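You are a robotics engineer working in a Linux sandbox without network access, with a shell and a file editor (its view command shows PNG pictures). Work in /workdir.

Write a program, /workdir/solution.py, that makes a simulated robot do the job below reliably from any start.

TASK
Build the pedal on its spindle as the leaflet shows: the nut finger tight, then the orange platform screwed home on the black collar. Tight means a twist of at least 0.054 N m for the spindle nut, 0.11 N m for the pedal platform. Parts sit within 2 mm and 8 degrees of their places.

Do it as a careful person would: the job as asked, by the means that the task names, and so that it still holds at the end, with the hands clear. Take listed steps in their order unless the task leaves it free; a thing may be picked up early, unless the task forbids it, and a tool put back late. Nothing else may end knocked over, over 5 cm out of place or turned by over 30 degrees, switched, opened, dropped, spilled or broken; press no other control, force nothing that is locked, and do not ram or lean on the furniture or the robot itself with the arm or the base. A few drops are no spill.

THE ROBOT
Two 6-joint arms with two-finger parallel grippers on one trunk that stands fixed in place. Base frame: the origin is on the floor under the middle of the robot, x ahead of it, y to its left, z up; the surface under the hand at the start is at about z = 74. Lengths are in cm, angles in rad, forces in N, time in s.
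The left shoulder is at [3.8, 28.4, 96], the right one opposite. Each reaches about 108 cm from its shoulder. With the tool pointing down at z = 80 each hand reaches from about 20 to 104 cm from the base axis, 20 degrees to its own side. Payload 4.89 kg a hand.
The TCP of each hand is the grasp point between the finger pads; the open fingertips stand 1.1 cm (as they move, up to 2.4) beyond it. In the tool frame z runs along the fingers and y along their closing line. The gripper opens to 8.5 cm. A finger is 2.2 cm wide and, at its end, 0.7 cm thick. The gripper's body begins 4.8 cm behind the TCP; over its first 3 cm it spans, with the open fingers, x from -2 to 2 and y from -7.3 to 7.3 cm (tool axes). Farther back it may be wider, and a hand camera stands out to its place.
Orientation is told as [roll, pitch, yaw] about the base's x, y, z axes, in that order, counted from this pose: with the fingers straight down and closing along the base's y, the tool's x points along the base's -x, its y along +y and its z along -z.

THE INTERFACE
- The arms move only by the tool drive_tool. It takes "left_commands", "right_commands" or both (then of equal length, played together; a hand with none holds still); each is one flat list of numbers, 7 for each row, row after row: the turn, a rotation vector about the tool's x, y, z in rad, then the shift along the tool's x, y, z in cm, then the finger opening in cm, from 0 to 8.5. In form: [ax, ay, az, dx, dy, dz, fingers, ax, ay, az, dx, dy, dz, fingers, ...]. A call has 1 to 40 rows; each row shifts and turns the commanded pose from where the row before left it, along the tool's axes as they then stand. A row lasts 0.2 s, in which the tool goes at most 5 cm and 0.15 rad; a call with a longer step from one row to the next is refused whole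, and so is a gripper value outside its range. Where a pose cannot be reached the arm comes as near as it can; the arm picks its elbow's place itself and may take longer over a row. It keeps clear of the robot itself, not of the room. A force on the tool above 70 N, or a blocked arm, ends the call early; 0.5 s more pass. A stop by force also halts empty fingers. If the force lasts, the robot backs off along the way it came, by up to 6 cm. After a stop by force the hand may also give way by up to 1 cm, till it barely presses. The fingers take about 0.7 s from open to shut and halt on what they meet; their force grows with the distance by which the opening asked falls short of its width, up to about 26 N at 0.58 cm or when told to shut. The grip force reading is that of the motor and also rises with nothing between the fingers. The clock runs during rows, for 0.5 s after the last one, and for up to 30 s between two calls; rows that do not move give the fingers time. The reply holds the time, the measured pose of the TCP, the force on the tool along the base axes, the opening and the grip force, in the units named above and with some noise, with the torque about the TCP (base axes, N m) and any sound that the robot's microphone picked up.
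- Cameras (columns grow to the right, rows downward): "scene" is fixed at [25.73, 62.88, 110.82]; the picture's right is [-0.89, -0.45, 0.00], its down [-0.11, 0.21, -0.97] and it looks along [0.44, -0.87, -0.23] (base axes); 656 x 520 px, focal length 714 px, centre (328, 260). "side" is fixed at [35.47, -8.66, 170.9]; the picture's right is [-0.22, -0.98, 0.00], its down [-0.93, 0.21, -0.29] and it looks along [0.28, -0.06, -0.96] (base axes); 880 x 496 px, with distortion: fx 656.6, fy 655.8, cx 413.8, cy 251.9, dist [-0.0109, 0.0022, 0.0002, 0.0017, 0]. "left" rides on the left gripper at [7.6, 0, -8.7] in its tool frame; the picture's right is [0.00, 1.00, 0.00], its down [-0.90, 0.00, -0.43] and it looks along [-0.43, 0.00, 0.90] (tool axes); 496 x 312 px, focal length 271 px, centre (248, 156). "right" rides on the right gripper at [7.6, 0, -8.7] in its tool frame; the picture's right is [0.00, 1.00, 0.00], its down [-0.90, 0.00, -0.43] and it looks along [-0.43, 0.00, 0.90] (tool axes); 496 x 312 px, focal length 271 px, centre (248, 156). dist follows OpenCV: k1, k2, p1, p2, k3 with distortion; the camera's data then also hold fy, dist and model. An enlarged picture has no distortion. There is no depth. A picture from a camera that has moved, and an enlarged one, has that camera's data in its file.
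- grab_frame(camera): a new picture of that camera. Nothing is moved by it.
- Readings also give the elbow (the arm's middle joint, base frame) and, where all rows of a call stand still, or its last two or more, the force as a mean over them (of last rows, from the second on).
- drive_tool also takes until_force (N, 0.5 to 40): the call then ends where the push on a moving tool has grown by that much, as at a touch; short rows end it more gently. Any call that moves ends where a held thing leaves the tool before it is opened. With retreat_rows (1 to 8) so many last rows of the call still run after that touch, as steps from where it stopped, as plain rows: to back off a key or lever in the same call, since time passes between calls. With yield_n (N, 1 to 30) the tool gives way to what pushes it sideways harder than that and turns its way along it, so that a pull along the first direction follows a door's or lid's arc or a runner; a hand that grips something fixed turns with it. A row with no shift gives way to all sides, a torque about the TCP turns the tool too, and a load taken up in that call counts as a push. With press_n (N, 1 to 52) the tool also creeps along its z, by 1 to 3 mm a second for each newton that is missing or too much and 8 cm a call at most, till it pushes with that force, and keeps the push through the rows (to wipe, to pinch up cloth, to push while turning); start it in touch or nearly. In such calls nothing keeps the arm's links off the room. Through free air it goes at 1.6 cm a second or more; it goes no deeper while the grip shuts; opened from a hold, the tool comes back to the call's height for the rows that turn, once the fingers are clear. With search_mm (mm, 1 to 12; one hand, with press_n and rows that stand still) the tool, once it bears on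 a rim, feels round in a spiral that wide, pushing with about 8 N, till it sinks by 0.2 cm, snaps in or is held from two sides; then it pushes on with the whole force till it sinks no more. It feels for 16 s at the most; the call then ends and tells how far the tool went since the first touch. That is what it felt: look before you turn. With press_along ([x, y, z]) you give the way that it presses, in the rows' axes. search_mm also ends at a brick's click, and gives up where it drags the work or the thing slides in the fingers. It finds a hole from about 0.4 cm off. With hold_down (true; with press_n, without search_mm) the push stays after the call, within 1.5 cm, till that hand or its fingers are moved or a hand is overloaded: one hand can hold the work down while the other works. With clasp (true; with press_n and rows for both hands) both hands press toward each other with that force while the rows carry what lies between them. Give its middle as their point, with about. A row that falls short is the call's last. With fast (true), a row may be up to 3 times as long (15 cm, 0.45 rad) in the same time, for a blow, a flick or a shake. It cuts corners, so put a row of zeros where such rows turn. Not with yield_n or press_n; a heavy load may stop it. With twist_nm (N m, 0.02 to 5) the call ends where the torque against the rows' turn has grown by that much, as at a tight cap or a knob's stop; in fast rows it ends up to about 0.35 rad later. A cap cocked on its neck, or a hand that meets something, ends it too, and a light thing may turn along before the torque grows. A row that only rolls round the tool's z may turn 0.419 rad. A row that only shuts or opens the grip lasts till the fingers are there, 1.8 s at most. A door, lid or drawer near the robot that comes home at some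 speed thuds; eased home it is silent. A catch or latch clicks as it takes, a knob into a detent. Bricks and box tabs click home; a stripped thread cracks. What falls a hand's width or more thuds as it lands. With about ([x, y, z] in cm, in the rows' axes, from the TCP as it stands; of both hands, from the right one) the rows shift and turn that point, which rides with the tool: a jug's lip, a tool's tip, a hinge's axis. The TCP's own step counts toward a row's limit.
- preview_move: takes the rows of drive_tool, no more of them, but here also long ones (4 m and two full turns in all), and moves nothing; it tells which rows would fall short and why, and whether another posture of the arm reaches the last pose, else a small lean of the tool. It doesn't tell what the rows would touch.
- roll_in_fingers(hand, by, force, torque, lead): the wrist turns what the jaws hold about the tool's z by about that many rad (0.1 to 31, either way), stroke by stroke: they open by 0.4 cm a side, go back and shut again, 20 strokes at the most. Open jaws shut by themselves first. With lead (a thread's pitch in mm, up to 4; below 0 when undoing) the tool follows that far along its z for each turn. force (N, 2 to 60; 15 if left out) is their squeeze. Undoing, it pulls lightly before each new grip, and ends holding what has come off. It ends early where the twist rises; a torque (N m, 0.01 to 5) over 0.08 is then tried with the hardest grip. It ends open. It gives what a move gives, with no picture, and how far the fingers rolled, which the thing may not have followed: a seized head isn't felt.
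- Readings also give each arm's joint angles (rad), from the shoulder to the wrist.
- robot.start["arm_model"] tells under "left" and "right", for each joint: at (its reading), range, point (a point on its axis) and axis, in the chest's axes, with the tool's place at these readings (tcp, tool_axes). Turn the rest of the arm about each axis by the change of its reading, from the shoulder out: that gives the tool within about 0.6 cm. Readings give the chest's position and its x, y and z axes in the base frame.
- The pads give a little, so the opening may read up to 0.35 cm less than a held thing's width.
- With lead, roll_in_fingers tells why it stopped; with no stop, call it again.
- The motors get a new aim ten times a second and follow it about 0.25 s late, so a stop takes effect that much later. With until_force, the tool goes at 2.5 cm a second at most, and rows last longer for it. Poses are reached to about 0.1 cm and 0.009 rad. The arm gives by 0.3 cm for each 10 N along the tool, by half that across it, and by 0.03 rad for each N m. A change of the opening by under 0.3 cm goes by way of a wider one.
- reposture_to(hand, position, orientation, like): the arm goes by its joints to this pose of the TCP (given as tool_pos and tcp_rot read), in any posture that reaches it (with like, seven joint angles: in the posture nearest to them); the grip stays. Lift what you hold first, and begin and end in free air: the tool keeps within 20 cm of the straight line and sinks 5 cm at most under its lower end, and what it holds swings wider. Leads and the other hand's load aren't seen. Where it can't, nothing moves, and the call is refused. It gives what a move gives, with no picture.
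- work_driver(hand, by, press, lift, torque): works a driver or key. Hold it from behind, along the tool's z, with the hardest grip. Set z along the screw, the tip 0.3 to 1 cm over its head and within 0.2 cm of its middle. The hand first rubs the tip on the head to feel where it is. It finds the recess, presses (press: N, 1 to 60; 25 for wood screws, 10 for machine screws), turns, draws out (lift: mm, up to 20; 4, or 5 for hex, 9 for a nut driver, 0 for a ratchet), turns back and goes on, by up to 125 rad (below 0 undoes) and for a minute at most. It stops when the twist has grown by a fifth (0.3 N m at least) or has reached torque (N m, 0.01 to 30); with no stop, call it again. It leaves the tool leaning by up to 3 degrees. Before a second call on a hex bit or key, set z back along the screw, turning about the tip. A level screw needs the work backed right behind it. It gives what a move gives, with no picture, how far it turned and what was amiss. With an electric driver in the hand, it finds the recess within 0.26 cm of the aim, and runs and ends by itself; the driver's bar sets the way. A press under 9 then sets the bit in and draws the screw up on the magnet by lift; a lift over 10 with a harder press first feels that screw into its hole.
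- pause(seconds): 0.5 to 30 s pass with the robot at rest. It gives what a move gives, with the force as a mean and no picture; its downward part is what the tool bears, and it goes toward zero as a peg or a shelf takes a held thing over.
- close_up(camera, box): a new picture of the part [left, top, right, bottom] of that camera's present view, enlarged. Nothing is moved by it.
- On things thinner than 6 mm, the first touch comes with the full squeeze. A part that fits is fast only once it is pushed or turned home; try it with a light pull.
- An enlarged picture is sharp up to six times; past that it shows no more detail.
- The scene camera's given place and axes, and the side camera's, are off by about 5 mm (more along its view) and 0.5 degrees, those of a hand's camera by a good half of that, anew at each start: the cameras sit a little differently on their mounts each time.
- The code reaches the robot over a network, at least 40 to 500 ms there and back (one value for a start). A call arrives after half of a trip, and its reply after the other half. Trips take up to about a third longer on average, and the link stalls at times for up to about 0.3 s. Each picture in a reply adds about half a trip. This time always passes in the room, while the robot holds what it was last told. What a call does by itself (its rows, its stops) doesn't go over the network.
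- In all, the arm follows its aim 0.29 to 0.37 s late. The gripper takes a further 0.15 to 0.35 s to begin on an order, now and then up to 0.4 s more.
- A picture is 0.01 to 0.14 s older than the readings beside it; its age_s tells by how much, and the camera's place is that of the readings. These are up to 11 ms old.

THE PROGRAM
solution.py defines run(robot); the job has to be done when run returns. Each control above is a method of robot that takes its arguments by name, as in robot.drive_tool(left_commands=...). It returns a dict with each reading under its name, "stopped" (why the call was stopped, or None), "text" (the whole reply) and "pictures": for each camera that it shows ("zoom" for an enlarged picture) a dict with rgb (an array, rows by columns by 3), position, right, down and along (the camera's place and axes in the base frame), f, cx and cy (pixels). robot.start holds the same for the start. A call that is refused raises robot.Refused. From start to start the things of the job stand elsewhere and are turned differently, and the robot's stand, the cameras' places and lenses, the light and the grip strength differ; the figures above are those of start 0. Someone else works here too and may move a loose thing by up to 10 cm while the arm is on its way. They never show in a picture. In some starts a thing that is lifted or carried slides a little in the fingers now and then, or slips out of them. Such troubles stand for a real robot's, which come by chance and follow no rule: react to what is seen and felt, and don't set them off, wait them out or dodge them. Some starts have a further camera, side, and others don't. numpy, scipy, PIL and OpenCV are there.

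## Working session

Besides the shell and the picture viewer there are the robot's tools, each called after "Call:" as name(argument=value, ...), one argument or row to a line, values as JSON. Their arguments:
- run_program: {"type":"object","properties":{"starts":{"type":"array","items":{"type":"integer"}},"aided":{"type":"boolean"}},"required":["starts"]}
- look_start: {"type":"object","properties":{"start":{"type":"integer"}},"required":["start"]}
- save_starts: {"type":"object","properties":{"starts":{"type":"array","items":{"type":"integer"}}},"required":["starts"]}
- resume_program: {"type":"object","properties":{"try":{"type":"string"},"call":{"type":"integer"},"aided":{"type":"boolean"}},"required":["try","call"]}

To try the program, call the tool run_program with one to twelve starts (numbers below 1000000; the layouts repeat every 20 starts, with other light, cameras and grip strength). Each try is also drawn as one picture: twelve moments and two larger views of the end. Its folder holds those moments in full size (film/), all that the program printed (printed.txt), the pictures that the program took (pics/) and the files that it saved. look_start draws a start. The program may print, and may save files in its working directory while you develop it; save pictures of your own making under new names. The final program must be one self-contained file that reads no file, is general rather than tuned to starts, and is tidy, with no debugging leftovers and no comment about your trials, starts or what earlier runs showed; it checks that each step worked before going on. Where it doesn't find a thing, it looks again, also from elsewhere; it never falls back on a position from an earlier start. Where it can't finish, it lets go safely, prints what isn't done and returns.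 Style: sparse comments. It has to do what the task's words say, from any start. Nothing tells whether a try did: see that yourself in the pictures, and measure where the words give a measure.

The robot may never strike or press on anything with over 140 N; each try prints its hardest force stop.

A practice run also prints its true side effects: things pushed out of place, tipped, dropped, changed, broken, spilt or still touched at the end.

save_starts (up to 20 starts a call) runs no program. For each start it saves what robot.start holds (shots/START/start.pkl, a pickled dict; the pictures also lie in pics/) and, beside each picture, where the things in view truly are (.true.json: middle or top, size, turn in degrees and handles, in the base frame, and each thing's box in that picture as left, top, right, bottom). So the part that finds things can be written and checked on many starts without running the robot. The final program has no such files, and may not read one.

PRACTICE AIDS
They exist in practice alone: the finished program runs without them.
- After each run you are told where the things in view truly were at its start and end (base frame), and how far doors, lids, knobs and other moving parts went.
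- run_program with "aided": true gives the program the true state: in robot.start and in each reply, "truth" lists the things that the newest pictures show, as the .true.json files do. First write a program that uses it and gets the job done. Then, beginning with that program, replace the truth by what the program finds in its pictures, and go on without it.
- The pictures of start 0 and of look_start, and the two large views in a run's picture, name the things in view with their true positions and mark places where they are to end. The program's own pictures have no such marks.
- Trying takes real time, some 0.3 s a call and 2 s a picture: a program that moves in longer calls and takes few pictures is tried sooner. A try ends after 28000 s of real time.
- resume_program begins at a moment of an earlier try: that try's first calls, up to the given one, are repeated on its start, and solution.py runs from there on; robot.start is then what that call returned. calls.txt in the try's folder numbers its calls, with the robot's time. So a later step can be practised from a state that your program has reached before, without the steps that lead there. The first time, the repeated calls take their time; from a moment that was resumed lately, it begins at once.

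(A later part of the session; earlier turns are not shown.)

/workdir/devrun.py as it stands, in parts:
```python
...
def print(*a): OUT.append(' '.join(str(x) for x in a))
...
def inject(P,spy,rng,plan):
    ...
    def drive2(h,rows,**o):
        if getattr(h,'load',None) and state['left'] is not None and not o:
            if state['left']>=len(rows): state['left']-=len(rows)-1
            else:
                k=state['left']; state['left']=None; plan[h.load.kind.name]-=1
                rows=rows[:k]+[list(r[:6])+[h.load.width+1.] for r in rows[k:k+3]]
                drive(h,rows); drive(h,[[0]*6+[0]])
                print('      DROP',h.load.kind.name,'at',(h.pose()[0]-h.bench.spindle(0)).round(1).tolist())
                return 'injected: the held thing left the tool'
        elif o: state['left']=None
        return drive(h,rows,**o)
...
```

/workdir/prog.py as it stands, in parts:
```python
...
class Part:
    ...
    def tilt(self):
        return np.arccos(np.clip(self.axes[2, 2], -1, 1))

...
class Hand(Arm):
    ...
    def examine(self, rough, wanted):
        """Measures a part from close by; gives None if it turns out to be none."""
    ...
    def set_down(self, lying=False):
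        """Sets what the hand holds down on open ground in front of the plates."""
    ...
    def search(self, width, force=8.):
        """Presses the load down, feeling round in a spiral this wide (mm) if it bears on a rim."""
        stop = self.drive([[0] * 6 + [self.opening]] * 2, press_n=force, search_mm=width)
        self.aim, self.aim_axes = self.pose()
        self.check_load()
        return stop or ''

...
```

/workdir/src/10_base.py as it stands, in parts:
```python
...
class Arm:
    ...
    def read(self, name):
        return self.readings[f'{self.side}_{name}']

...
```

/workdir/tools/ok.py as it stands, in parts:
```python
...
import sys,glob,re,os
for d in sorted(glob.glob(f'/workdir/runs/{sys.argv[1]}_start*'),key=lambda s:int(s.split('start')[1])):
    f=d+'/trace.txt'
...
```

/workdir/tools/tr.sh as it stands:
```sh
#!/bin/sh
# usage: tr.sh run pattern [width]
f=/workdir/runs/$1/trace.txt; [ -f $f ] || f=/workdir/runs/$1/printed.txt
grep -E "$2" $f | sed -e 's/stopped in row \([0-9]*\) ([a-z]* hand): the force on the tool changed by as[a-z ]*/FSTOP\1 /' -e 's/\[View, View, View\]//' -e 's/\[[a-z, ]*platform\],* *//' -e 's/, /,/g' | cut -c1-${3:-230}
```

Call:
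run_program(
  starts=[0,2,3,5,7,8,12,13,16,17],
  aided=true,
)

```text
start 0: the program ran to its end; ended at 547 s after 313 calls; force stops 0; side effects: none; picture: runs/029_start0/film.png
truly, at the start (base frame, cm): spindle seal middle [63.2, 6.5, 76.2], turned -90.0 degrees; lock collar middle [72.9, 1.5, 76.9], turned -95.0 degrees; pedal bearing middle [66.9, 1.0, 75.0], turned -82.0 degrees; pedal bearing middle [73.0, 5.2, 75.0], turned -80.0 degrees; bearing sleeve middle [68.2, 4.0, 77.1], turned -90.0 degrees; spindle nut middle [64.7, -29.0, 75.1], turned -90.0 degrees; pedal platform middle [72.7, -29.0, 81.0], turned -90.0 degrees; yellow plug middle [57.7, -48.6, 74.6], turned 0.0 degrees; red plug middle [64.1, -48.6, 74.6], turned 0.0 degrees; white plug middle [60.9, -55.0, 74.6], turned 0.0 degrees; blue plug middle [67.3, -55.0, 74.6], turned 0.0 degrees
truly, at the end (base frame, cm): spindle seal middle [69.2, -12.0, 80.6], turned -93.0 degrees; lock collar middle [69.2, -12.0, 81.7], turned -101.0 degrees; pedal bearing middle [69.2, -12.0, 82.9], turned -112.0 degrees; pedal bearing middle [69.2, -12.0, 85.6], turned 13.0 degrees; bearing sleeve middle [69.2, -12.0, 84.2], turned -87.0 degrees; spindle nut middle [69.2, -12.0, 86.7], turned 139.0 degrees; pedal platform middle [69.2, -12.0, 87.2], turned -1.0 degrees; leaflet middle [90.6, -10.6, 87.3], turned -84.0 degrees; yellow plug middle [57.7, -48.6, 74.6], turned 0.0 degrees; red plug middle [64.1, -48.6, 74.6], turned 0.0 degrees; white plug middle [60.9, -55.0, 74.6], turned 0.0 degrees
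END clock 546.8 calls 313 pics 85

start 2: the program ran to its end; ended at 578 s after 342 calls; force stops 0; side effects: none; picture: runs/029_start2/film.png
truly, at the start (base frame, cm): spindle seal middle [58.2, 6.5, 76.2], turned -90.0 degrees; lock collar middle [68.0, 1.5, 76.9], turned -90.0 degrees; pedal bearing middle [59.4, 2.3, 75.0], turned -90.0 degrees; pedal bearing middle [68.0, 6.5, 76.2], turned -87.0 degrees; bearing sleeve middle [63.2, 4.0, 77.1], turned -90.0 degrees; spindle nut middle [60.6, -25.6, 75.1], turned -66.0 degrees; pedal platform middle [67.7, -29.0, 81.0], turned -90.0 degrees; leaflet middle [88.5, -19.6, 87.3], turned -90.0 degrees; red plug middle [59.1, -48.6, 74.6], turned 0.0 degrees; yellow plug middle [52.7, -48.6, 74.6], turned 0.0 degrees; blue plug middle [62.3, -55.0, 74.6], turned 0.0 degrees; white plug middle [55.9, -55.0, 74.6], turned 0.0 degrees
truly, at the end (base frame, cm): spindle seal middle [64.2, -12.0, 80.6], turned -90.0 degrees; lock collar middle [64.2, -12.0, 81.7], turned -91.0 degrees; pedal bearing middle [64.2, -12.0, 82.9], turned -121.0 degrees; pedal bearing middle [64.2, -12.0, 85.6], turned -71.0 degrees; bearing sleeve middle [64.2, -12.0, 84.2], turned -76.0 degrees; spindle nut middle [64.2, -12.0, 86.7], turned 140.0 degrees; pedal platform middle [64.2, -12.0, 87.2], turned 0.0 degrees; leaflet middle [88.5, -19.6, 87.3], turned -90.0 degrees
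END clock 577.9 calls 342 pics 90

start 3: the program ran to its end; ended at 615 s after 342 calls; force stops 0; side effects: none; picture: runs/029_start3/film.png
truly, at the start (base frame, cm): spindle seal middle [58.2, 16.5, 76.2], turned -90.0 degrees; lock collar middle [68.0, 11.5, 76.9], turned -90.0 degrees; pedal bearing middle [59.5, 12.0, 75.0], turned -87.0 degrees; pedal bearing middle [62.4, 16.9, 75.0], turned -92.0 degrees; bearing sleeve middle [63.2, 14.0, 77.1], turned -90.0 degrees; spindle nut middle [62.8, -18.1, 75.1], turned -75.0 degrees; pedal platform middle [67.7, -19.0, 81.0], turned -90.0 degrees; yellow plug middle [52.7, -38.6, 74.6], turned 0.0 degrees; red plug middle [59.1, -38.6, 74.6], turned 0.0 degrees; white plug middle [55.9, -45.0, 74.6], turned 0.0 degrees; leaflet middle [87.5, -6.1, 87.3], turned -87.0 degrees; blue plug middle [62.3, -45.0, 74.6], turned 0.0 degrees
truly, at the end (base frame, cm): spindle seal middle [64.2, -2.0, 80.6], turned -91.0 degrees; lock collar middle [64.2, -2.0, 81.7], turned -91.0 degrees; pedal bearing middle [64.2, -2.0, 82.9], turned -104.0 degrees; pedal bearing middle [64.2, -2.0, 85.6], turned -56.0 degrees; bearing sleeve middle [64.2, -2.0, 84.2], turned -91.0 degrees; spindle nut middle [64.2, -2.0, 86.7], turned 145.0 degrees; pedal platform middle [64.2, -2.0, 87.2], turned 178.0 degrees; leaflet middle [87.5, -6.1, 87.3], turned -87.0 degrees; yellow plug middle [52.7, -38.6, 74.6], turned 0.0 degrees; red plug middle [59.1, -38.6, 74.6], turned 0.0 degrees; white plug middle [55.9, -45.0, 74.6], turned 0.0 degrees; blue plug middle [62.3, -45.0, 74.6], turned 0.0 degrees
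END clock 614.9 calls 342 pics 90

start 5: the program ran to its end; ended at 613 s after 342 calls; force stops 0; side effects: none; picture: runs/029_start5/film.png
truly, at the start (base frame, cm): spindle seal middle [58.2, 21.5, 76.2], turned -90.0 degrees; lock collar middle [68.0, 16.5, 76.9], turned -90.0 degrees; pedal bearing middle [58.8, 17.9, 75.0], turned -94.0 degrees; pedal bearing middle [68.0, 21.5, 76.2], turned -90.0 degrees; bearing sleeve middle [63.2, 19.0, 77.1], turned -90.0 degrees; spindle nut middle [58.7, -11.9, 75.1], turned -102.0 degrees; pedal platform middle [67.7, -14.0, 81.0], turned -90.0 degrees; yellow plug middle [52.7, -33.6, 74.6], turned 0.0 degrees; red plug middle [59.1, -33.6, 74.6], turned 0.0 degrees; leaflet middle [84.3, 9.8, 87.3], turned -86.0 degrees
truly, at the end (base frame, cm): spindle seal middle [64.2, 3.0, 80.6], turned -91.0 degrees; lock collar middle [64.2, 3.0, 81.7], turned -90.0 degrees; pedal bearing middle [64.2, 3.0, 82.9], turned -162.0 degrees; pedal bearing middle [64.2, 3.0, 85.6], turned -91.0 degrees; bearing sleeve middle [64.2, 3.0, 84.3], turned -90.0 degrees; spindle nut middle [64.2, 3.0, 86.7], turned 86.0 degrees; pedal platform middle [64.2, 3.0, 87.2], turned 0.0 degrees; leaflet middle [84.3, 9.8, 87.3], turned -86.0 degrees
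END clock 612.2 calls 342 pics 90

start 7: the program ran to its end; ended at 629 s after 350 calls; force stops 0; side effects: none; picture: runs/029_start7/film.png
truly, at the start (base frame, cm): spindle seal middle [58.2, 11.5, 76.2], turned -90.0 degrees; lock collar middle [68.0, 6.5, 76.9], turned -90.0 degrees; pedal bearing middle [58.2, 6.5, 76.2], turned -90.0 degrees; pedal bearing middle [68.1, 10.4, 75.0], turned -88.0 degrees; bearing sleeve middle [63.2, 9.0, 77.1], turned -90.0 degrees; spindle nut middle [61.9, -24.8, 75.1], turned -82.0 degrees; pedal platform middle [67.7, -24.0, 81.0], turned -90.0 degrees; red plug middle [59.1, -43.6, 74.6], turned 0.0 degrees; yellow plug middle [52.7, -43.6, 74.6], turned 0.0 degrees; blue plug middle [62.3, -50.0, 74.6], turned 0.0 degrees; white plug middle [55.9, -50.0, 74.6], turned 0.0 degrees; leaflet middle [86.5, -0.4, 87.3], turned -90.0 degrees
truly, at the end (base frame, cm): spindle seal middle [64.2, -7.0, 80.6], turned -91.0 degrees; lock collar middle [64.2, -7.0, 81.7], turned -91.0 degrees; pedal bearing middle [64.2, -7.0, 82.9], turned -76.0 degrees; pedal bearing middle [64.2, -7.0, 85.6], turned 14.0 degrees; bearing sleeve middle [64.2, -7.0, 84.2], turned -76.0 degrees; spindle nut middle [64.2, -7.0, 86.7], turned 144.0 degrees; pedal platform middle [64.2, -7.0, 87.2], turned -180.0 degrees; leaflet middle [86.5, -0.4, 87.3], turned -90.0 degrees; yellow plug middle [52.7, -43.6, 74.6], turned 0.0 degrees; red plug middle [59.1, -43.6, 74.6], turned 0.0 degrees; white plug middle [55.9, -50.0, 74.6], turned 0.0 degrees; blue plug middle [62.3, -50.0, 74.6], turned 0.0 degrees
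END clock 628.6 calls 350 pics 90

start 8: the program ran to its end; ended at 921 s after 486 calls; force stops 0; side effects: none; picture: runs/029_start8/film.png
truly, at the start (base frame, cm): spindle seal middle [58.2, 21.5, 76.2], turned -90.0 degrees; lock collar middle [68.0, 16.5, 76.9], turned -90.0 degrees; pedal bearing middle [58.8, 17.6, 75.0], turned -93.0 degrees; pedal bearing middle [66.3, 21.1, 75.0], turned -77.0 degrees; bearing sleeve middle [63.2, 19.0, 77.1], turned -90.0 degrees; spindle nut middle [60.1, -12.5, 75.1], turned -102.0 degrees; pedal platform middle [67.7, -14.0, 81.0], turned -90.0 degrees; leaflet middle [82.1, 1.7, 87.3], turned -88.0 degrees; yellow plug middle [52.7, -33.6, 74.6], turned 0.0 degrees; red plug middle [59.1, -33.6, 74.6], turned 0.0 degrees
truly, at the end (base frame, cm): spindle seal middle [64.2, 3.0, 80.6], turned -89.0 degrees; lock collar middle [64.2, 3.0, 81.7], turned -89.0 degrees; pedal bearing middle [64.2, 3.0, 85.6], turned 79.0 degrees; pedal bearing middle [64.2, 3.0, 82.9], turned -75.0 degrees; bearing sleeve middle [64.2, 3.0, 84.2], turned -90.0 degrees; spindle nut middle [64.2, 3.0, 86.7], turned 145.0 degrees; pedal platform middle [64.2, 3.0, 87.2], turned -1.0 degrees; leaflet middle [82.1, 1.7, 87.3], turned -88.0 degrees; yellow plug middle [52.7, -33.6, 74.6], turned 0.0 degrees; red plug middle [59.1, -33.6, 74.6], turned 0.0 degrees; white plug middle [55.9, -40.0, 74.6], turned 0.0 degrees; blue plug middle [62.3, -40.0, 74.6], turned 0.0 degrees
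END clock 919.8 calls 486 pics 131

start 12: the program ran to its end; ended at 670 s after 394 calls; force stops 0; side effects: none; picture: runs/029_start12/film.png
truly, at the start (base frame, cm): spindle seal middle [68.2, 21.5, 76.2], turned -90.0 degrees; lock collar middle [78.0, 16.5, 76.9], turned -90.0 degrees; pedal bearing middle [72.1, 21.8, 75.0], turned -86.0 degrees; pedal bearing middle [76.3, 21.5, 75.0], turned -84.0 degrees; bearing sleeve middle [73.2, 19.0, 77.1], turned -90.0 degrees; spindle nut middle [72.7, -12.9, 75.1], turned -81.0 degrees; pedal platform middle [77.7, -14.0, 81.0], turned -90.0 degrees; yellow plug middle [62.7, -33.6, 74.6], turned 0.0 degrees; red plug middle [69.1, -33.6, 74.6], turned 0.0 degrees; white plug middle [65.9, -40.0, 74.6], turned 0.0 degrees; blue plug middle [72.3, -40.0, 74.6], turned 0.0 degrees
truly, at the end (base frame, cm): spindle seal middle [74.2, 3.0, 80.6], turned -93.0 degrees; lock collar middle [74.2, 3.0, 81.7], turned -94.0 degrees; pedal bearing middle [74.2, 3.0, 82.9], turned -37.0 degrees; pedal bearing middle [74.2, 3.0, 85.6], turned -127.0 degrees; bearing sleeve middle [74.2, 3.0, 84.2], turned -82.0 degrees; spindle nut middle [74.2, 3.0, 86.7], turned 145.0 degrees; pedal platform middle [74.2, 3.0, 87.2], turned 179.0 degrees; leaflet middle [93.4, -0.2, 87.3], turned -88.0 degrees; yellow plug middle [62.7, -33.6, 74.6], turned 0.0 degrees; red plug middle [69.1, -33.6, 74.6], turned 0.0 degrees; white plug middle [65.9, -40.0, 74.6], turned 0.0 degrees; blue plug middle [72.3, -40.0, 74.6], turned 0.0 degrees
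END clock 670.3 calls 394 pics 103

start 13: the program ran to its end; ended at 538 s after 310 calls; force stops 0; side effects: none; picture: runs/029_start13/film.png
truly, at the start (base frame, cm): spindle seal middle [58.2, 16.5, 76.2], turned -90.0 degrees; lock collar middle [68.0, 11.5, 76.9], turned -90.0 degrees; pedal bearing middle [58.2, 11.5, 76.2], turned -90.0 degrees; pedal bearing middle [63.9, 17.0, 75.0], turned -85.0 degrees; bearing sleeve middle [63.2, 14.0, 77.1], turned -90.0 degrees; spindle nut middle [59.9, -20.9, 75.1], turned -91.0 degrees; pedal platform middle [67.7, -19.0, 81.0], turned -90.0 degrees; leaflet middle [85.0, -10.5, 87.3], turned -87.0 degrees
truly, at the end (base frame, cm): spindle seal middle [64.2, -2.0, 80.6], turned -90.0 degrees; lock collar middle [64.2, -2.0, 81.7], turned -91.0 degrees; pedal bearing middle [64.2, -2.0, 82.9], turned -90.0 degrees; pedal bearing middle [64.2, -2.0, 85.6], turned -101.0 degrees; bearing sleeve middle [64.2, -2.0, 84.2], turned -90.0 degrees; spindle nut middle [64.2, -2.0, 86.7], turned 145.0 degrees; pedal platform middle [64.2, -2.0, 87.2], turned 179.0 degrees; leaflet middle [85.0, -10.5, 87.3], turned -87.0 degrees; yellow plug middle [52.7, -38.6, 74.6], turned 0.0 degrees; red plug middle [59.1, -38.6, 74.6], turned 0.0 degrees; white plug middle [55.9, -45.0, 74.6], turned 0.0 degrees; blue plug middle [62.3, -45.0, 74.6], turned 0.0 degrees
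END clock 537.8 calls 310 pics 83

start 16: the program ran to its end; ended at 587 s after 345 calls; force stops 0; side effects: none; picture: runs/029_start16/film.png
truly, at the start (base frame, cm): spindle seal middle [58.2, 16.5, 76.2], turned -90.0 degrees; lock collar middle [68.0, 11.5, 76.9], turned -90.0 degrees; pedal bearing middle [58.2, 11.5, 76.2], turned -90.0 degrees; pedal bearing middle [67.2, 15.7, 75.0], turned -85.0 degrees; bearing sleeve middle [63.2, 14.0, 77.1], turned -90.0 degrees; spindle nut middle [63.6, -19.5, 75.1], turned -90.0 degrees; pedal platform middle [67.7, -19.0, 81.0], turned -90.0 degrees; yellow plug middle [52.7, -38.6, 74.6], turned 0.0 degrees; red plug middle [59.1, -38.6, 74.6], turned 0.0 degrees
truly, at the end (base frame, cm): spindle seal middle [64.2, -2.0, 80.6], turned -90.0 degrees; lock collar middle [64.2, -2.0, 81.7], turned -90.0 degrees; pedal bearing middle [64.2, -2.0, 82.9], turned -82.0 degrees; pedal bearing middle [64.2, -2.0, 85.6], turned -124.0 degrees; bearing sleeve middle [64.2, -2.0, 84.2], turned -80.0 degrees; spindle nut middle [64.2, -2.0, 86.8], turned 154.0 degrees; pedal platform middle [64.2, -2.0, 87.2], turned -2.0 degrees; leaflet middle [85.3, -2.6, 87.3], turned -84.0 degrees; yellow plug middle [52.7, -38.6, 74.6], turned 0.0 degrees; red plug middle [59.1, -38.6, 74.6], turned 0.0 degrees; white plug middle [55.9, -45.0, 74.6], turned 0.0 degrees; blue plug middle [62.3, -45.0, 74.6], turned 0.0 degrees
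END clock 586.6 calls 345 pics 90

start 17: the program ran to its end; ended at 822 s after 399 calls; force stops 0; side effects: none; picture: runs/029_start17/film.png
truly, at the start (base frame, cm): spindle seal middle [63.2, 26.5, 76.2], turned -90.0 degrees; lock collar middle [73.0, 21.5, 76.9], turned -90.0 degrees; pedal bearing middle [63.2, 23.0, 75.0], turned -104.0 degrees; pedal bearing middle [71.5, 25.3, 75.0], turned -94.0 degrees; bearing sleeve middle [68.2, 24.0, 77.1], turned -90.0 degrees; spindle nut middle [66.3, -6.6, 75.1], turned -68.0 degrees; pedal platform middle [72.7, -9.0, 81.0], turned -90.0 degrees; yellow plug middle [57.7, -28.6, 74.6], turned 0.0 degrees; red plug middle [64.1, -28.6, 74.6], turned 0.0 degrees; white plug middle [60.9, -35.0, 74.6], turned 0.0 degrees; blue plug middle [67.3, -35.0, 74.6], turned 0.0 degrees; leaflet middle [88.2, 3.0, 87.3], turned -88.0 degrees
truly, at the end (base frame, cm): spindle seal middle [69.2, 8.0, 80.6], turned -91.0 degrees; lock collar middle [69.2, 8.0, 81.7], turned -90.0 degrees; pedal bearing middle [69.2, 8.0, 82.9], turned -16.0 degrees; pedal bearing middle [69.2, 8.0, 85.6], turned -124.0 degrees; bearing sleeve middle [69.2, 8.0, 84.2], turned -90.0 degrees; spindle nut middle [69.2, 8.0, 86.7], turned 145.0 degrees; pedal platform middle [69.2, 8.0, 87.2], turned 0.0 degrees; leaflet middle [88.2, 3.0, 87.3], turned -88.0 degrees
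END clock 821.4 calls 399 pics 104
```

```bash
cd /workdir; grep -c DROP runs/029_start*/trace.txt; sh tools/tr.sh 029_start8 'DROP|RAISED|examine|RESULT|set_down\(|STOP' 220 | head -50
```

```text
runs/029_start0/trace.txt:0
runs/029_start12/trace.txt:0
runs/029_start13/trace.txt:0
runs/029_start16/trace.txt:0
runs/029_start17/trace.txt:0
runs/029_start2/trace.txt:0
runs/029_start3/trace.txt:0
runs/029_start5/trace.txt:0
runs/029_start7/trace.txt:0
runs/029_start8/trace.txt:0
n48 t82  r.examine(<platform [67.63,-14.02,81.09] tilt0 yaw0 m0.50 e25.2>,) -> <platform [67.64,-13.99,81.09] tilt0 yaw0 m0.52 e25.1> | at [65.1,-10.88,96.78] d[-0.04,0.01,0.0] F[0.3,0.5,0.4] Tz0.01 gap8.53/0.1 pic19 TRU
n67 t115  l.examine(<seal [58.15,21.51,76.24] tilt0 yaw0 m0.57 e6.8>,[seal,collar,bearing,sleeve,nut]) -> <seal [58.21,21.52,76.24] tilt0 yaw0 m0.59 e6.5> | at [55.63,24.7,91.88] d[-0.03,0.04,-0.03] F[-0.1,0.3,-0.4] Tz0.
RESULT seal ok
n103 t188  l.examine(<collar [67.99,16.53,76.94] tilt0 yaw0 m0.54 e7.4>,[collar,bearing,sleeve,nut]) -> <collar [67.98,16.52,76.94] tilt0 yaw0 m0.52 e6.7> | at [65.56,13.48,92.71] d[0.04,0.05,0.06] F[-0.2,0.3,-0.1] Tz0.0
RESULT collar ok
n148 t274  l.examine(<bearing [58.78,17.64,75.09] tilt0 yaw0 m0.60 e5.7>,[bearing,sleeve,nut]) -> <bearing [58.75,17.63,75.09] tilt0 yaw0 m0.71 e7.2> | at [56.33,20.72,90.9] d[0.02,-0.03,-0.06] F[-0.1,0.5,-1.0] Tz0.0 gap
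      STOP drive_tool stopped in row 17 (left hand): the held thing left the tool; the commanded pose is now the measured one
n182 t335  l.examine(<bearing [66.26,21.12,75.09] tilt0 yaw0 m0.58 e5.5>,[bearing,sleeve,nut]) -> <bearing [66.24,21.12,75.09] tilt0 yaw0 m0.76 e7.8> | at [63.74,24.26,90.94] d[-0.03,0.01,-0.03] F[0.2,1.0,0.0] Tz0.01 gap
n184  l.pick(<bearing [66.24,21.12,75.09] tilt0 yaw0 m0.76 e7.8>,G([66.24,21.12,77.32] yp(0.09,-0.00) w1.29 op2.29)) RAISED Mishap the bearing has been moved
n184 l.fetch(bearing,[bearing,sleeve,nut]) RAISED Mishap the bearing has been moved
n230 t408  l.examine(<bearing [61.14,21.24,75.09] tilt0 yaw0 m0.67 e6.7>,[bearing,sleeve,nut]) -> <bearing [61.12,21.24,75.09] tilt0 yaw0 m0.72 e7.2> | at [58.76,24.3,90.93] d[0.07,-0.05,-0.04] F[-0.4,0.1,0.7] Tz0.01 gap
RESULT bearing ok
n266 t474  l.examine(<sleeve [63.19,19.03,77.14] tilt0 yaw0 m0.67 e4.3>,[sleeve,bearing,nut]) -> <sleeve [63.18,19.01,77.14] tilt0 yaw0 m0.68 e4.1> | at [60.71,15.86,92.79] d[0.0,-0.03,-0.03] F[0.1,-0.7,-0.8] Tz0.0 gap8.
RESULT sleeve ok
n311 t558  l.examine(<bearing [71.23,16.4,75.64] tilt55 yaw0 m0.59 e3.6>,[bearing,nut]) -> None | at [68.78,19.54,91.35] d[0.02,0.01,0.02] F[0.3,0.0,-0.5] Tz0.01 gap8.51/0.0 pic92
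n320 t572  l.examine(<bearing [45.41,13.94,74.7] tilt64 yaw-120 m0.63 e2.3>,[bearing,nut]) -> <bearing [45.61,14.08,74.68] tilt90 yaw59 m0.54 e4.1> | at [42.99,10.77,91.04] d[0.04,-0.03,0.04] F[0.4,0.1,-1.1] Tz0.02 gap8.
n331 t594  l.set_down(False)
n336 l.fetch(bearing,[bearing,nut]) RAISED Mishap the bearing had to be moved first
n355 t639  l.examine(<bearing [50.19,13.02,74.29] tilt0 yaw0 m0.66 e6.3>,[bearing,nut]) -> <bearing [50.16,13.02,74.29] tilt0 yaw0 m0.72 e7.3> | at [47.67,16.19,90.9] d[-0.03,0.03,-0.06] F[-0.2,0.0,0.5] Tz-0.03 gap8.52/0
RESULT bearing ok
n392 t713  r.examine(<nut [60.16,-12.48,75.19] tilt0 yaw18 m0.68 e3.7>,[nut]) -> <nut [60.13,-12.48,75.19] tilt0 yaw18 m0.64 e3.3> | at [57.65,-15.64,90.89] d[-0.02,-0.02,-0.07] F[-0.2,-1.1,-0.6] Tz0.0 gap8.53/0.0 pic111
n403 t736  r.set_down(False)
n408 r.fetch(nut,[nut]) RAISED Mishap the nut had to be moved first
n427 t776  r.examine(<nut [50.14,-12.54,74.39] tilt0 yaw31 m0.68 e3.6>,[nut]) -> <nut [50.12,-12.58,74.39] tilt0 yaw29 m0.61 e3.1> | at [47.63,-15.68,90.94] d[-0.02,-0.01,-0.03] F[1.2,0.2,0.1] Tz0.01 gap8.49/0.0 pic118 T
RESULT nut ok
n467 t856  r.examine(<platform [67.63,-14.01,81.09] tilt0 yaw0 m0.52 e30.3>,) -> <platform [67.65,-13.99,81.09] tilt0 yaw0 m0.53 e25.5> | at [65.21,-17.08,96.8] d[0.04,0.04,0.02] F[-0.3,-0.1,0.4] Tz0.01 gap8.53/0.0 pic12
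RESULT platform ok
```

```bash
cd /workdir; sed -i "s/        elif o: state\['left'\]=None/        elif o and getattr(h,'load',None): state['left']=None/" devrun.py; grep -n "elif o" devrun.py
```

```text
130:        elif o and getattr(h,'load',None): state['left']=None
```

Call:
run_program(
  starts=[0,2,3,5,7,12,13,16,17],
  aided=true,
)

```text
start 0: the program ran to its end; ended at 854 s after 558 calls; force stops 0; side effects: none; picture: runs/030_start0/film.png
truly, at the start (base frame, cm): spindle seal middle [63.2, 6.5, 76.2], turned -90.0 degrees; lock collar middle [72.9, 1.5, 76.9], turned -95.0 degrees; pedal bearing middle [66.9, 1.0, 75.0], turned -82.0 degrees; pedal bearing middle [73.0, 5.2, 75.0], turned -80.0 degrees; bearing sleeve middle [68.2, 4.0, 77.1], turned -90.0 degrees; spindle nut middle [64.7, -29.0, 75.1], turned -90.0 degrees; pedal platform middle [72.7, -29.0, 81.0], turned -90.0 degrees; yellow plug middle [57.7, -48.6, 74.6], turned 0.0 degrees; red plug middle [64.1, -48.6, 74.6], turned 0.0 degrees; white plug middle [60.9, -55.0, 74.6], turned 0.0 degrees; blue plug middle [67.3, -55.0, 74.6], turned 0.0 degrees
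truly, at the end (base frame, cm): spindle seal middle [69.2, -12.0, 80.6], turned -134.0 degrees; lock collar middle [69.2, -12.0, 81.7], turned -100.0 degrees; pedal bearing middle [69.2, -12.0, 85.6], turned -55.0 degrees; pedal bearing middle [69.2, -12.0, 82.9], turned 11.0 degrees; bearing sleeve middle [69.2, -12.0, 84.3], turned -105.0 degrees; spindle nut middle [69.2, -12.0, 86.7], turned 139.0 degrees; pedal platform middle [69.2, -12.0, 87.2], turned -178.0 degrees; leaflet middle [90.6, -10.6, 87.3], turned -84.0 degrees
END clock 853.7 calls 558 pics 143

start 2: the program ran to its end; ended at 911 s after 562 calls; force stops 0; side effects: none; picture: runs/030_start2/film.png
truly, at the start (base frame, cm): spindle seal middle [58.2, 6.5, 76.2], turned -90.0 degrees; lock collar middle [68.0, 1.5, 76.9], turned -90.0 degrees; pedal bearing middle [59.4, 2.3, 75.0], turned -90.0 degrees; pedal bearing middle [68.0, 6.5, 76.2], turned -87.0 degrees; bearing sleeve middle [63.2, 4.0, 77.1], turned -90.0 degrees; spindle nut middle [60.6, -25.6, 75.1], turned -66.0 degrees; pedal platform middle [67.7, -29.0, 81.0], turned -90.0 degrees; leaflet middle [88.5, -19.6, 87.3], turned -90.0 degrees; red plug middle [59.1, -48.6, 74.6], turned 0.0 degrees; yellow plug middle [52.7, -48.6, 74.6], turned 0.0 degrees; blue plug middle [62.3, -55.0, 74.6], turned 0.0 degrees; white plug middle [55.9, -55.0, 74.6], turned 0.0 degrees
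truly, at the end (base frame, cm): 
END clock 911.0 calls 562 pics 139

start 3: the program ran to its end; ended at 1730 s after 1047 calls; force stops 0; side effects: none; picture: runs/030_start3/film.png
truly, at the start (base frame, cm): spindle seal middle [58.2, 16.5, 76.2], turned -90.0 degrees; lock collar middle [68.0, 11.5, 76.9], turned -90.0 degrees; pedal bearing middle [59.5, 12.0, 75.0], turned -87.0 degrees; pedal bearing middle [62.4, 16.9, 75.0], turned -92.0 degrees; bearing sleeve middle [63.2, 14.0, 77.1], turned -90.0 degrees; spindle nut middle [62.8, -18.1, 75.1], turned -75.0 degrees; pedal platform middle [67.7, -19.0, 81.0], turned -90.0 degrees; yellow plug middle [52.7, -38.6, 74.6], turned 0.0 degrees; red plug middle [59.1, -38.6, 74.6], turned 0.0 degrees; white plug middle [55.9, -45.0, 74.6], turned 0.0 degrees; leaflet middle [87.5, -6.1, 87.3], turned -87.0 degrees; blue plug middle [62.3, -45.0, 74.6], turned 0.0 degrees
truly, at the end (base frame, cm): spindle seal middle [64.2, -2.0, 80.6], turned -65.0 degrees; lock collar middle [64.2, -2.0, 81.7], turned 125.0 degrees; pedal bearing middle [64.2, -2.0, 85.6], turned -118.0 degrees; pedal bearing middle [64.2, -2.0, 82.9], turned -44.0 degrees; bearing sleeve middle [64.2, -2.0, 84.3], turned 137.0 degrees; spindle nut middle [64.2, -2.0, 86.7], turned 145.0 degrees; pedal platform middle [52.0, 5.4, 75.2], turned -73.0 degrees; leaflet middle [87.5, -6.1, 87.3], turned -87.0 degrees
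FAILED platform the platform has been moved
END clock 1729.8 calls 1047 pics 257

start 5: the program ran to its end; ended at 942 s after 542 calls; force stops 0; side effects: none; picture: runs/030_start5/film.png
truly, at the start (base frame, cm): spindle seal middle [58.2, 21.5, 76.2], turned -90.0 degrees; lock collar middle [68.0, 16.5, 76.9], turned -90.0 degrees; pedal bearing middle [58.8, 17.9, 75.0], turned -94.0 degrees; pedal bearing middle [68.0, 21.5, 76.2], turned -90.0 degrees; bearing sleeve middle [63.2, 19.0, 77.1], turned -90.0 degrees; spindle nut middle [58.7, -11.9, 75.1], turned -102.0 degrees; pedal platform middle [67.7, -14.0, 81.0], turned -90.0 degrees; yellow plug middle [52.7, -33.6, 74.6], turned 0.0 degrees; red plug middle [59.1, -33.6, 74.6], turned 0.0 degrees; leaflet middle [84.3, 9.8, 87.3], turned -86.0 degrees
truly, at the end (base frame, cm): spindle seal middle [64.2, 3.0, 80.6], turned -35.0 degrees; lock collar middle [64.2, 3.0, 81.7], turned -29.0 degrees; pedal bearing middle [64.2, 3.0, 82.9], turned 169.0 degrees; pedal bearing middle [64.2, 3.0, 85.6], turned -78.0 degrees; bearing sleeve middle [64.2, 3.0, 84.2], turned 34.0 degrees; spindle nut middle [64.2, 3.0, 86.7], turned 85.0 degrees; pedal platform middle [64.2, 3.0, 87.2], turned -2.0 degrees; leaflet middle [84.3, 9.8, 87.3], turned -86.0 degrees; yellow plug middle [52.7, -33.6, 74.6], turned 0.0 degrees; red plug middle [59.1, -33.6, 74.6], turned 0.0 degrees; white plug middle [55.9, -40.0, 74.6], turned 0.0 degrees; blue plug middle [62.3, -40.0, 74.6], turned 0.0 degrees
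END clock 941.2 calls 542 pics 136

start 7: the program ran to its end; ended at 1519 s after 900 calls; force stops 0; side effects: none; picture: runs/030_start7/film.png
truly, at the start (base frame, cm): spindle seal middle [58.2, 11.5, 76.2], turned -90.0 degrees; lock collar middle [68.0, 6.5, 76.9], turned -90.0 degrees; pedal bearing middle [58.2, 6.5, 76.2], turned -90.0 degrees; pedal bearing middle [68.1, 10.4, 75.0], turned -88.0 degrees; bearing sleeve middle [63.2, 9.0, 77.1], turned -90.0 degrees; spindle nut middle [61.9, -24.8, 75.1], turned -82.0 degrees; pedal platform middle [67.7, -24.0, 81.0], turned -90.0 degrees; red plug middle [59.1, -43.6, 74.6], turned 0.0 degrees; yellow plug middle [52.7, -43.6, 74.6], turned 0.0 degrees; blue plug middle [62.3, -50.0, 74.6], turned 0.0 degrees; white plug middle [55.9, -50.0, 74.6], turned 0.0 degrees; leaflet middle [86.5, -0.4, 87.3], turned -90.0 degrees
truly, at the end (base frame, cm): spindle seal middle [64.2, -7.0, 80.6], turned -111.0 degrees; lock collar middle [64.2, -7.0, 81.7], turned -91.0 degrees; pedal bearing middle [64.2, -7.0, 82.9], turned -87.0 degrees; pedal bearing middle [64.2, -7.0, 85.6], turned -11.0 degrees; bearing sleeve middle [64.2, -7.0, 84.2], turned -80.0 degrees; spindle nut middle [64.2, -7.0, 86.7], turned 144.0 degrees; pedal platform middle [64.2, -7.0, 87.2], turned -1.0 degrees; leaflet middle [86.5, -0.4, 87.3], turned -90.0 degrees; yellow plug middle [52.7, -43.6, 74.6], turned 0.0 degrees; red plug middle [59.1, -43.6, 74.6], turned 0.0 degrees; white plug middle [55.9, -50.0, 74.6], turned 0.0 degrees; blue plug middle [62.3, -50.0, 74.6], turned 0.0 degrees
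FAILED seal no seal is to be found where the fingers can take it
END clock 1518.8 calls 900 pics 217

start 12: the program ran to its end; ended at 1251 s after 788 calls; force stops 0; side effects: none; picture: runs/030_start12/film.png
truly, at the start (base frame, cm): spindle seal middle [68.2, 21.5, 76.2], turned -90.0 degrees; lock collar middle [78.0, 16.5, 76.9], turned -90.0 degrees; pedal bearing middle [72.1, 21.8, 75.0], turned -86.0 degrees; pedal bearing middle [76.3, 21.5, 75.0], turned -84.0 degrees; bearing sleeve middle [73.2, 19.0, 77.1], turned -90.0 degrees; spindle nut middle [72.7, -12.9, 75.1], turned -81.0 degrees; pedal platform middle [77.7, -14.0, 81.0], turned -90.0 degrees; yellow plug middle [62.7, -33.6, 74.6], turned 0.0 degrees; red plug middle [69.1, -33.6, 74.6], turned 0.0 degrees; white plug middle [65.9, -40.0, 74.6], turned 0.0 degrees; blue plug middle [72.3, -40.0, 74.6], turned 0.0 degrees
truly, at the end (base frame, cm): spindle seal middle [74.2, 3.0, 80.6], turned -61.0 degrees; lock collar middle [74.2, 3.0, 81.7], turned -12.0 degrees; pedal bearing middle [74.2, 3.0, 82.9], turned -55.0 degrees; pedal bearing middle [74.2, 3.0, 85.6], turned -80.0 degrees; bearing sleeve middle [74.2, 3.0, 84.3], turned -168.0 degrees; spindle nut middle [74.2, 3.0, 86.7], turned 145.0 degrees; pedal platform middle [71.3, -8.0, 75.8], turned 179.0 degrees; leaflet middle [93.4, -0.2, 87.3], turned -88.0 degrees
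FAILED platform no platform is to be found where the fingers can take it
END clock 1250.6 calls 788 pics 202

start 13: the program ran to its end; ended at 1083 s after 652 calls; force stops 0; side effects: none; picture: runs/030_start13/film.png
truly, at the start (base frame, cm): spindle seal middle [58.2, 16.5, 76.2], turned -90.0 degrees; lock collar middle [68.0, 11.5, 76.9], turned -90.0 degrees; pedal bearing middle [58.2, 11.5, 76.2], turned -90.0 degrees; pedal bearing middle [63.9, 17.0, 75.0], turned -85.0 degrees; bearing sleeve middle [63.2, 14.0, 77.1], turned -90.0 degrees; spindle nut middle [59.9, -20.9, 75.1], turned -91.0 degrees; pedal platform middle [67.7, -19.0, 81.0], turned -90.0 degrees; leaflet middle [85.0, -10.5, 87.3], turned -87.0 degrees
truly, at the end (base frame, cm): spindle seal middle [64.2, -2.0, 80.6], turned -97.0 degrees; lock collar middle [64.2, -2.0, 81.7], turned -79.0 degrees; pedal bearing middle [64.2, -2.0, 85.6], turned 52.0 degrees; pedal bearing middle [64.2, -2.0, 82.9], turned -17.0 degrees; bearing sleeve middle [64.2, -2.0, 84.2], turned 5.0 degrees; spindle nut middle [64.2, -2.0, 86.7], turned 144.0 degrees; pedal platform middle [64.2, -2.0, 87.2], turned 178.0 degrees; leaflet middle [85.0, -10.5, 87.3], turned -87.0 degrees; yellow plug middle [52.7, -38.6, 74.6], turned 0.0 degrees; red plug middle [59.1, -38.6, 74.6], turned 0.0 degrees; white plug middle [55.9, -45.0, 74.6], turned 0.0 degrees; blue plug middle [62.3, -45.0, 74.6], turned 0.0 degrees
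END clock 1083.2 calls 652 pics 161

start 16: the program ran to its end; ended at 1071 s after 659 calls; force stops 0; side effects: none; picture: runs/030_start16/film.png
truly, at the start (base frame, cm): spindle seal middle [58.2, 16.5, 76.2], turned -90.0 degrees; lock collar middle [68.0, 11.5, 76.9], turned -90.0 degrees; pedal bearing middle [58.2, 11.5, 76.2], turned -90.0 degrees; pedal bearing middle [67.2, 15.7, 75.0], turned -85.0 degrees; bearing sleeve middle [63.2, 14.0, 77.1], turned -90.0 degrees; spindle nut middle [63.6, -19.5, 75.1], turned -90.0 degrees; pedal platform middle [67.7, -19.0, 81.0], turned -90.0 degrees; yellow plug middle [52.7, -38.6, 74.6], turned 0.0 degrees; red plug middle [59.1, -38.6, 74.6], turned 0.0 degrees
truly, at the end (base frame, cm): spindle seal middle [64.2, -2.0, 80.6], turned -99.0 degrees; lock collar middle [64.2, -2.0, 81.7], turned 165.0 degrees; pedal bearing middle [64.2, -2.0, 85.6], turned 115.0 degrees; pedal bearing middle [64.2, -2.0, 82.9], turned -112.0 degrees; bearing sleeve middle [64.2, -2.0, 84.2], turned 158.0 degrees; spindle nut middle [64.2, -2.0, 86.7], turned 145.0 degrees; pedal platform middle [64.2, -2.0, 87.2], turned -1.0 degrees; leaflet middle [85.3, -2.6, 87.3], turned -84.0 degrees; yellow plug middle [52.7, -38.6, 74.6], turned 0.0 degrees; red plug middle [59.1, -38.6, 74.6], turned 0.0 degrees; white plug middle [55.9, -45.0, 74.6], turned 0.0 degrees; blue plug middle [62.3, -45.0, 74.6], turned 0.0 degrees
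END clock 1070.7 calls 659 pics 161

start 17: the program ran to its end; ended at 1340 s after 662 calls; force stops 0; side effects: none; picture: runs/030_start17/film.png
truly, at the start (base frame, cm): spindle seal middle [63.2, 26.5, 76.2], turned -90.0 degrees; lock collar middle [73.0, 21.5, 76.9], turned -90.0 degrees; pedal bearing middle [63.2, 23.0, 75.0], turned -104.0 degrees; pedal bearing middle [71.5, 25.3, 75.0], turned -94.0 degrees; bearing sleeve middle [68.2, 24.0, 77.1], turned -90.0 degrees; spindle nut middle [66.3, -6.6, 75.1], turned -68.0 degrees; pedal platform middle [72.7, -9.0, 81.0], turned -90.0 degrees; yellow plug middle [57.7, -28.6, 74.6], turned 0.0 degrees; red plug middle [64.1, -28.6, 74.6], turned 0.0 degrees; white plug middle [60.9, -35.0, 74.6], turned 0.0 degrees; blue plug middle [67.3, -35.0, 74.6], turned 0.0 degrees; leaflet middle [88.2, 3.0, 87.3], turned -88.0 degrees
truly, at the end (base frame, cm): spindle seal middle [69.2, 8.0, 80.6], turned -169.0 degrees; lock collar middle [69.2, 8.0, 81.7], turned -120.0 degrees; pedal bearing middle [69.2, 8.0, 82.9], turned 36.0 degrees; pedal bearing middle [69.2, 8.0, 85.6], turned -123.0 degrees; bearing sleeve middle [69.2, 8.0, 84.2], turned 19.0 degrees; spindle nut middle [69.2, 8.0, 86.7], turned 145.0 degrees; pedal platform middle [69.2, 8.0, 87.2], turned 180.0 degrees; leaflet middle [88.2, 3.0, 87.3], turned -88.0 degrees; yellow plug middle [57.7, -28.6, 74.6], turned 0.0 degrees; red plug middle [64.1, -28.6, 74.6], turned 0.0 degrees; white plug middle [60.9, -35.0, 74.6], turned 0.0 degrees; blue plug middle [67.3, -35.0, 74.6], turned 0.0 degrees
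END clock 1339.1 calls 662 pics 162
```

```bash
cd /workdir; cat > tools/drops.py <<'EOF'
"""usage: drops.py prefix : one line for each drop"""
import sys,glob,re,os,numpy as np
for d in sorted(glob.glob(f'/workdir/runs/{sys.argv[1]}_start*'),key=lambda s:int(s.split('start')[1])):
    T=open(d+'/trace.txt').read(); S=np.array(eval(re.search(r'PLATES \[\((\[.*?\])',T).group(1)))-[0,0,.1]
    print('==',os.path.basename(d)); line=None
    for l in T.split('\n'):
        if 'DROP' in l:
            if line: print(line)
            line='  '+l.split('DROP ')[1].replace(' ','')+':'
        elif line is None: continue
        elif 'examine(' in l and '-> <' in l:
            m=re.search(r'-> <(\w+) (\[.*?\]) tilt(\d+)',l); line+=f" {m.group(1)[0]}{(np.array(eval(m.group(2)))-S).round(1).tolist()}t{m.group(3)}".replace(', ',',')
        elif 'examine(' in l: line+=' x'
        elif 'set_down(' in l and 'RAISED' not in l: line+=' SD'+('l' if 'True' in l else '')
        elif 'RAISED' in l and 'injected' not in l and 'had to be moved' not in l and '.fetch' not in l: line+=' !'+l.split('RAISED ')[1][7:47]+'!'
        elif 'RESULT' in l:
            print(line[:int(sys.argv[2]) if len(sys.argv)>2 else 300],'=>',l.split()[2]); line=None
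EOF
python3 tools/drops.py 030
```

```text
== 030_start0
  sealat[-5.5,16.6,17.2]: s[-9.6,18.9,-0.1]t31 SD s[-14.0,16.1,-0.6]t0 => ok
  collarat[-0.0,-0.0,15.7]: => ok
  bearingat[-2.2,13.0,17.1]: b[3.9,17.1,0.2]t0
  bearingat[3.9,17.1,4.5]: b[3.9,17.1,0.2]t0 => ok
  sleeveat[-0.9,16.0,17.0]: s[-1.0,16.0,2.3]t0 => ok
  nutat[-4.4,-17.1,15.3]: n[-4.6,-17.1,0.3]t0 => ok
  platformat[-0.1,0.0,23.5]: => ok
== 030_start2
  sealat[-2.2,7.5,17.2]: s[-3.4,8.3,-0.6]t0 => ok
  collarat[2.0,6.8,17.0]: c[1.9,6.7,0.1]t0 => ok
  bearingat[-4.3,12.6,17.2]: b[-7.5,16.8,0.3]t0
  bearingat[-7.4,16.7,17.1]: b[-7.3,15.2,0.3]t0 => ok
  sleeveat[-0.4,7.9,17.1]: s[-0.7,10.7,1.1]t0 => ok
  nutat[-14.1,-13.6,3.7]: n[-14.1,-13.7,-0.4]t0 => ok
  platformat[2.8,-14.1,23.9]: p[3.5,-17.0,6.3]t0 => ok
== 030_start3
  sealat[-4.7,14.8,17.1]: s[-2.1,19.0,0.6]t18 SD s[-14.0,16.0,-0.6]t0 => ok
  collarat[2.4,8.4,17.2]: c[9.5,3.5,0.3]t90 SDl !stopped in row 28 (left hand): the held ! x c[-5.8,1.9,0.2]t115 SDl c[-14.3,3.3,0.2]t115 SD c[-14.3,1.9,0.1]t0 => ok
  bearingat[-4.2,12.2,17.1]: b[-3.7,12.8,0.2]t0
  bearingat[-3.7,12.8,15.4]: b[-1.8,18.9,0.2]t0 => ok
  sleeveat[-0.8,12.8,17.1]: s[1.1,18.0,0.5]t90 SDl s[-13.9,16.1,-0.3]t90 SD s[-14.0,14.8,0.3]t0 => ok
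  nutat[-9.4,-10.7,17.1]: n[-11.4,-12.9,-0.5]t0 => ok
  platformat[2.6,-12.8,23.9]: p[-1.8,9.4,0.1]t90 !the platform has been moved! p[-1.8,9.4,0.1]t90 SDl p[-15.6,7.6,0.1]t90 SD p[-12.6,7.0,0.1]t90 !something is in the way of the fingers! !something is in the way of the fingers! p[-12.5,7.1,0.1]t90 !something is in the way of the fingers! !something i => FAILED
== 030_start5
  sealat[-0.2,-0.0,15.1]: => ok
  collarat[0.6,1.6,17.1]: c[1.4,4.8,0.9]t0 => ok
  bearingat[0.1,-0.0,15.9]: b[-1.1,2.9,0.3]t0 SD b[-14.1,3.9,-0.5]t0
  bearingat[-3.3,0.9,17.1]: b[-6.9,2.2,-0.5]t0 => ok
  sleeveat[-1.0,16.0,15.4]: s[-3.8,13.5,0.5]t90 SD s[-14.0,13.4,0.3]t0 => ok
  nutat[-14.9,-15.5,15.4]: n[-12.9,-15.4,-0.4]t0 => ok
== 030_start7
  sealat[-0.1,0.0,15.2]: => FAILED
  bearingat[-4.5,10.2,17.2]: b[-5.9,11.4,0.3]t0
  bearingat[-5.9,11.4,13.5]: b[-7.5,8.8,-0.5]t0 => ok
  sleeveat[-0.1,1.6,17.1]: s[-0.1,6.4,-0.3]t90 SD s[-14.0,7.6,0.3]t0 => ok
  nutat[-11.2,-10.0,17.1]: n[-11.3,-10.0,-0.4]t0 => ok
  platformat[2.7,-12.7,24.1]: p[-14.2,-8.1,0.1]t90 SD p[-11.4,-4.7,0.1]t90 SDl p[-14.0,-5.4,0.1]t90 SD p[-12.5,-6.5,0.1]t90 SDl p[-14.0,-5.5,0.1]t90 SD p[-12.3,-5.2,0.1]t90 SD p[-11.7,-6.7,0.1]t90 SD p[-14.4,-6.6,4.3]t0 => ok
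== 030_start12
  sealat[0.1,-0.0,17.1]: s[-1.3,4.2,0.2]t0 SD s[-14.0,4.3,-0.6]t0 !the seal has been moved! s[-20.1,3.1,-0.6]t0 => ok
  collarat[0.5,1.7,17.1]: c[1.3,4.3,0.9]t0 SD !stopped in row 23 (left hand): the held ! c[-10.6,4.5,0.1]t0 => ok
  bearingat[-2.0,18.8,13.6]: b[-0.7,20.2,0.2]t0
  bearingat[-0.7,20.3,14.6]: b[-1.3,19.7,0.2]t0 => ok
  sleeveat[-0.1,0.0,17.1]: s[6.8,4.6,-0.3]t90 SD !stopped in row 25 (left hand): the held ! s[-10.5,-5.0,-0.3]t90 SD s[-14.0,-6.2,0.3]t0 => ok
  nutat[-4.6,-5.3,17.1]: n[-7.3,-8.0,-0.5]t0 => ok
  platformat[-0.0,0.0,23.5]: p[-2.8,-11.0,0.9]t90 => FAILED
== 030_start13
  sealat[-3.6,11.0,17.2]: s[-7.0,5.4,-0.6]t0 => ok
  collarat[0.9,3.2,17.1]: x x c[2.5,9.4,0.3]t114 SDl c[-13.9,8.6,0.3]t90 SD c[-14.0,8.6,0.1]t0 => ok
  bearingat[-0.8,1.7,17.2]: b[-0.2,19.0,0.3]t0
  bearingat[-0.0,4.0,17.1]: b[-2.3,7.2,-0.5]t0 => ok
  sleeveat[-0.9,16.1,17.3]: s[1.6,13.1,0.5]t90 SD s[-14.0,14.4,0.3]t0 => ok
  nutat[-3.9,-16.9,17.1]: n[-4.4,-18.9,0.4]t0 => ok
  platformat[3.4,-17.0,24.0]: p[3.5,-17.0,6.3]t0 => ok
== 030_start16
  sealat[-6.2,18.5,13.3]: s[-6.0,18.5,1.4]t0 => ok
  collarat[-0.1,-0.1,17.3]: c[-1.2,11.2,1.1]t90 SDl c[-13.9,11.5,0.3]t90 SD c[-14.1,11.5,0.1]t0 => ok
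  bearingat[-4.5,10.2,17.1]: b[3.0,17.7,0.2]t0
  bearingat[1.3,8.8,17.1]: b[2.1,11.5,0.2]t0 => ok
  sleeveat[-0.1,5.9,17.2]: s[1.0,8.4,-0.3]t90 SD s[-13.9,8.3,0.3]t0 => ok
  nutat[-3.2,-3.9,17.3]: n[-5.7,-6.7,-0.5]t0 => ok
== 030_start17
  sealat[-5.9,18.4,15.0]: s[-7.3,22.3,-0.2]t28 SD s[-14.0,16.0,-0.6]t0 => ok
  collarat[2.9,10.2,17.2]: x c[-4.9,26.0,0.2]t115 SD c[-14.0,15.4,0.1]t0 => ok
  bearingat[-3.0,7.5,17.1]: b[-3.6,9.3,-0.6]t0
  bearingat[-3.6,9.1,15.3]: b[-5.6,8.7,-0.6]t0 => ok
  sleeveat[-0.4,6.5,17.2]: s[-14.6,9.5,-0.3]t90 SD s[-14.1,8.3,0.3]t0 => ok
  nutat[-14.1,-14.5,11.5]: n[-13.7,-14.8,-0.5]t0 => ok
```

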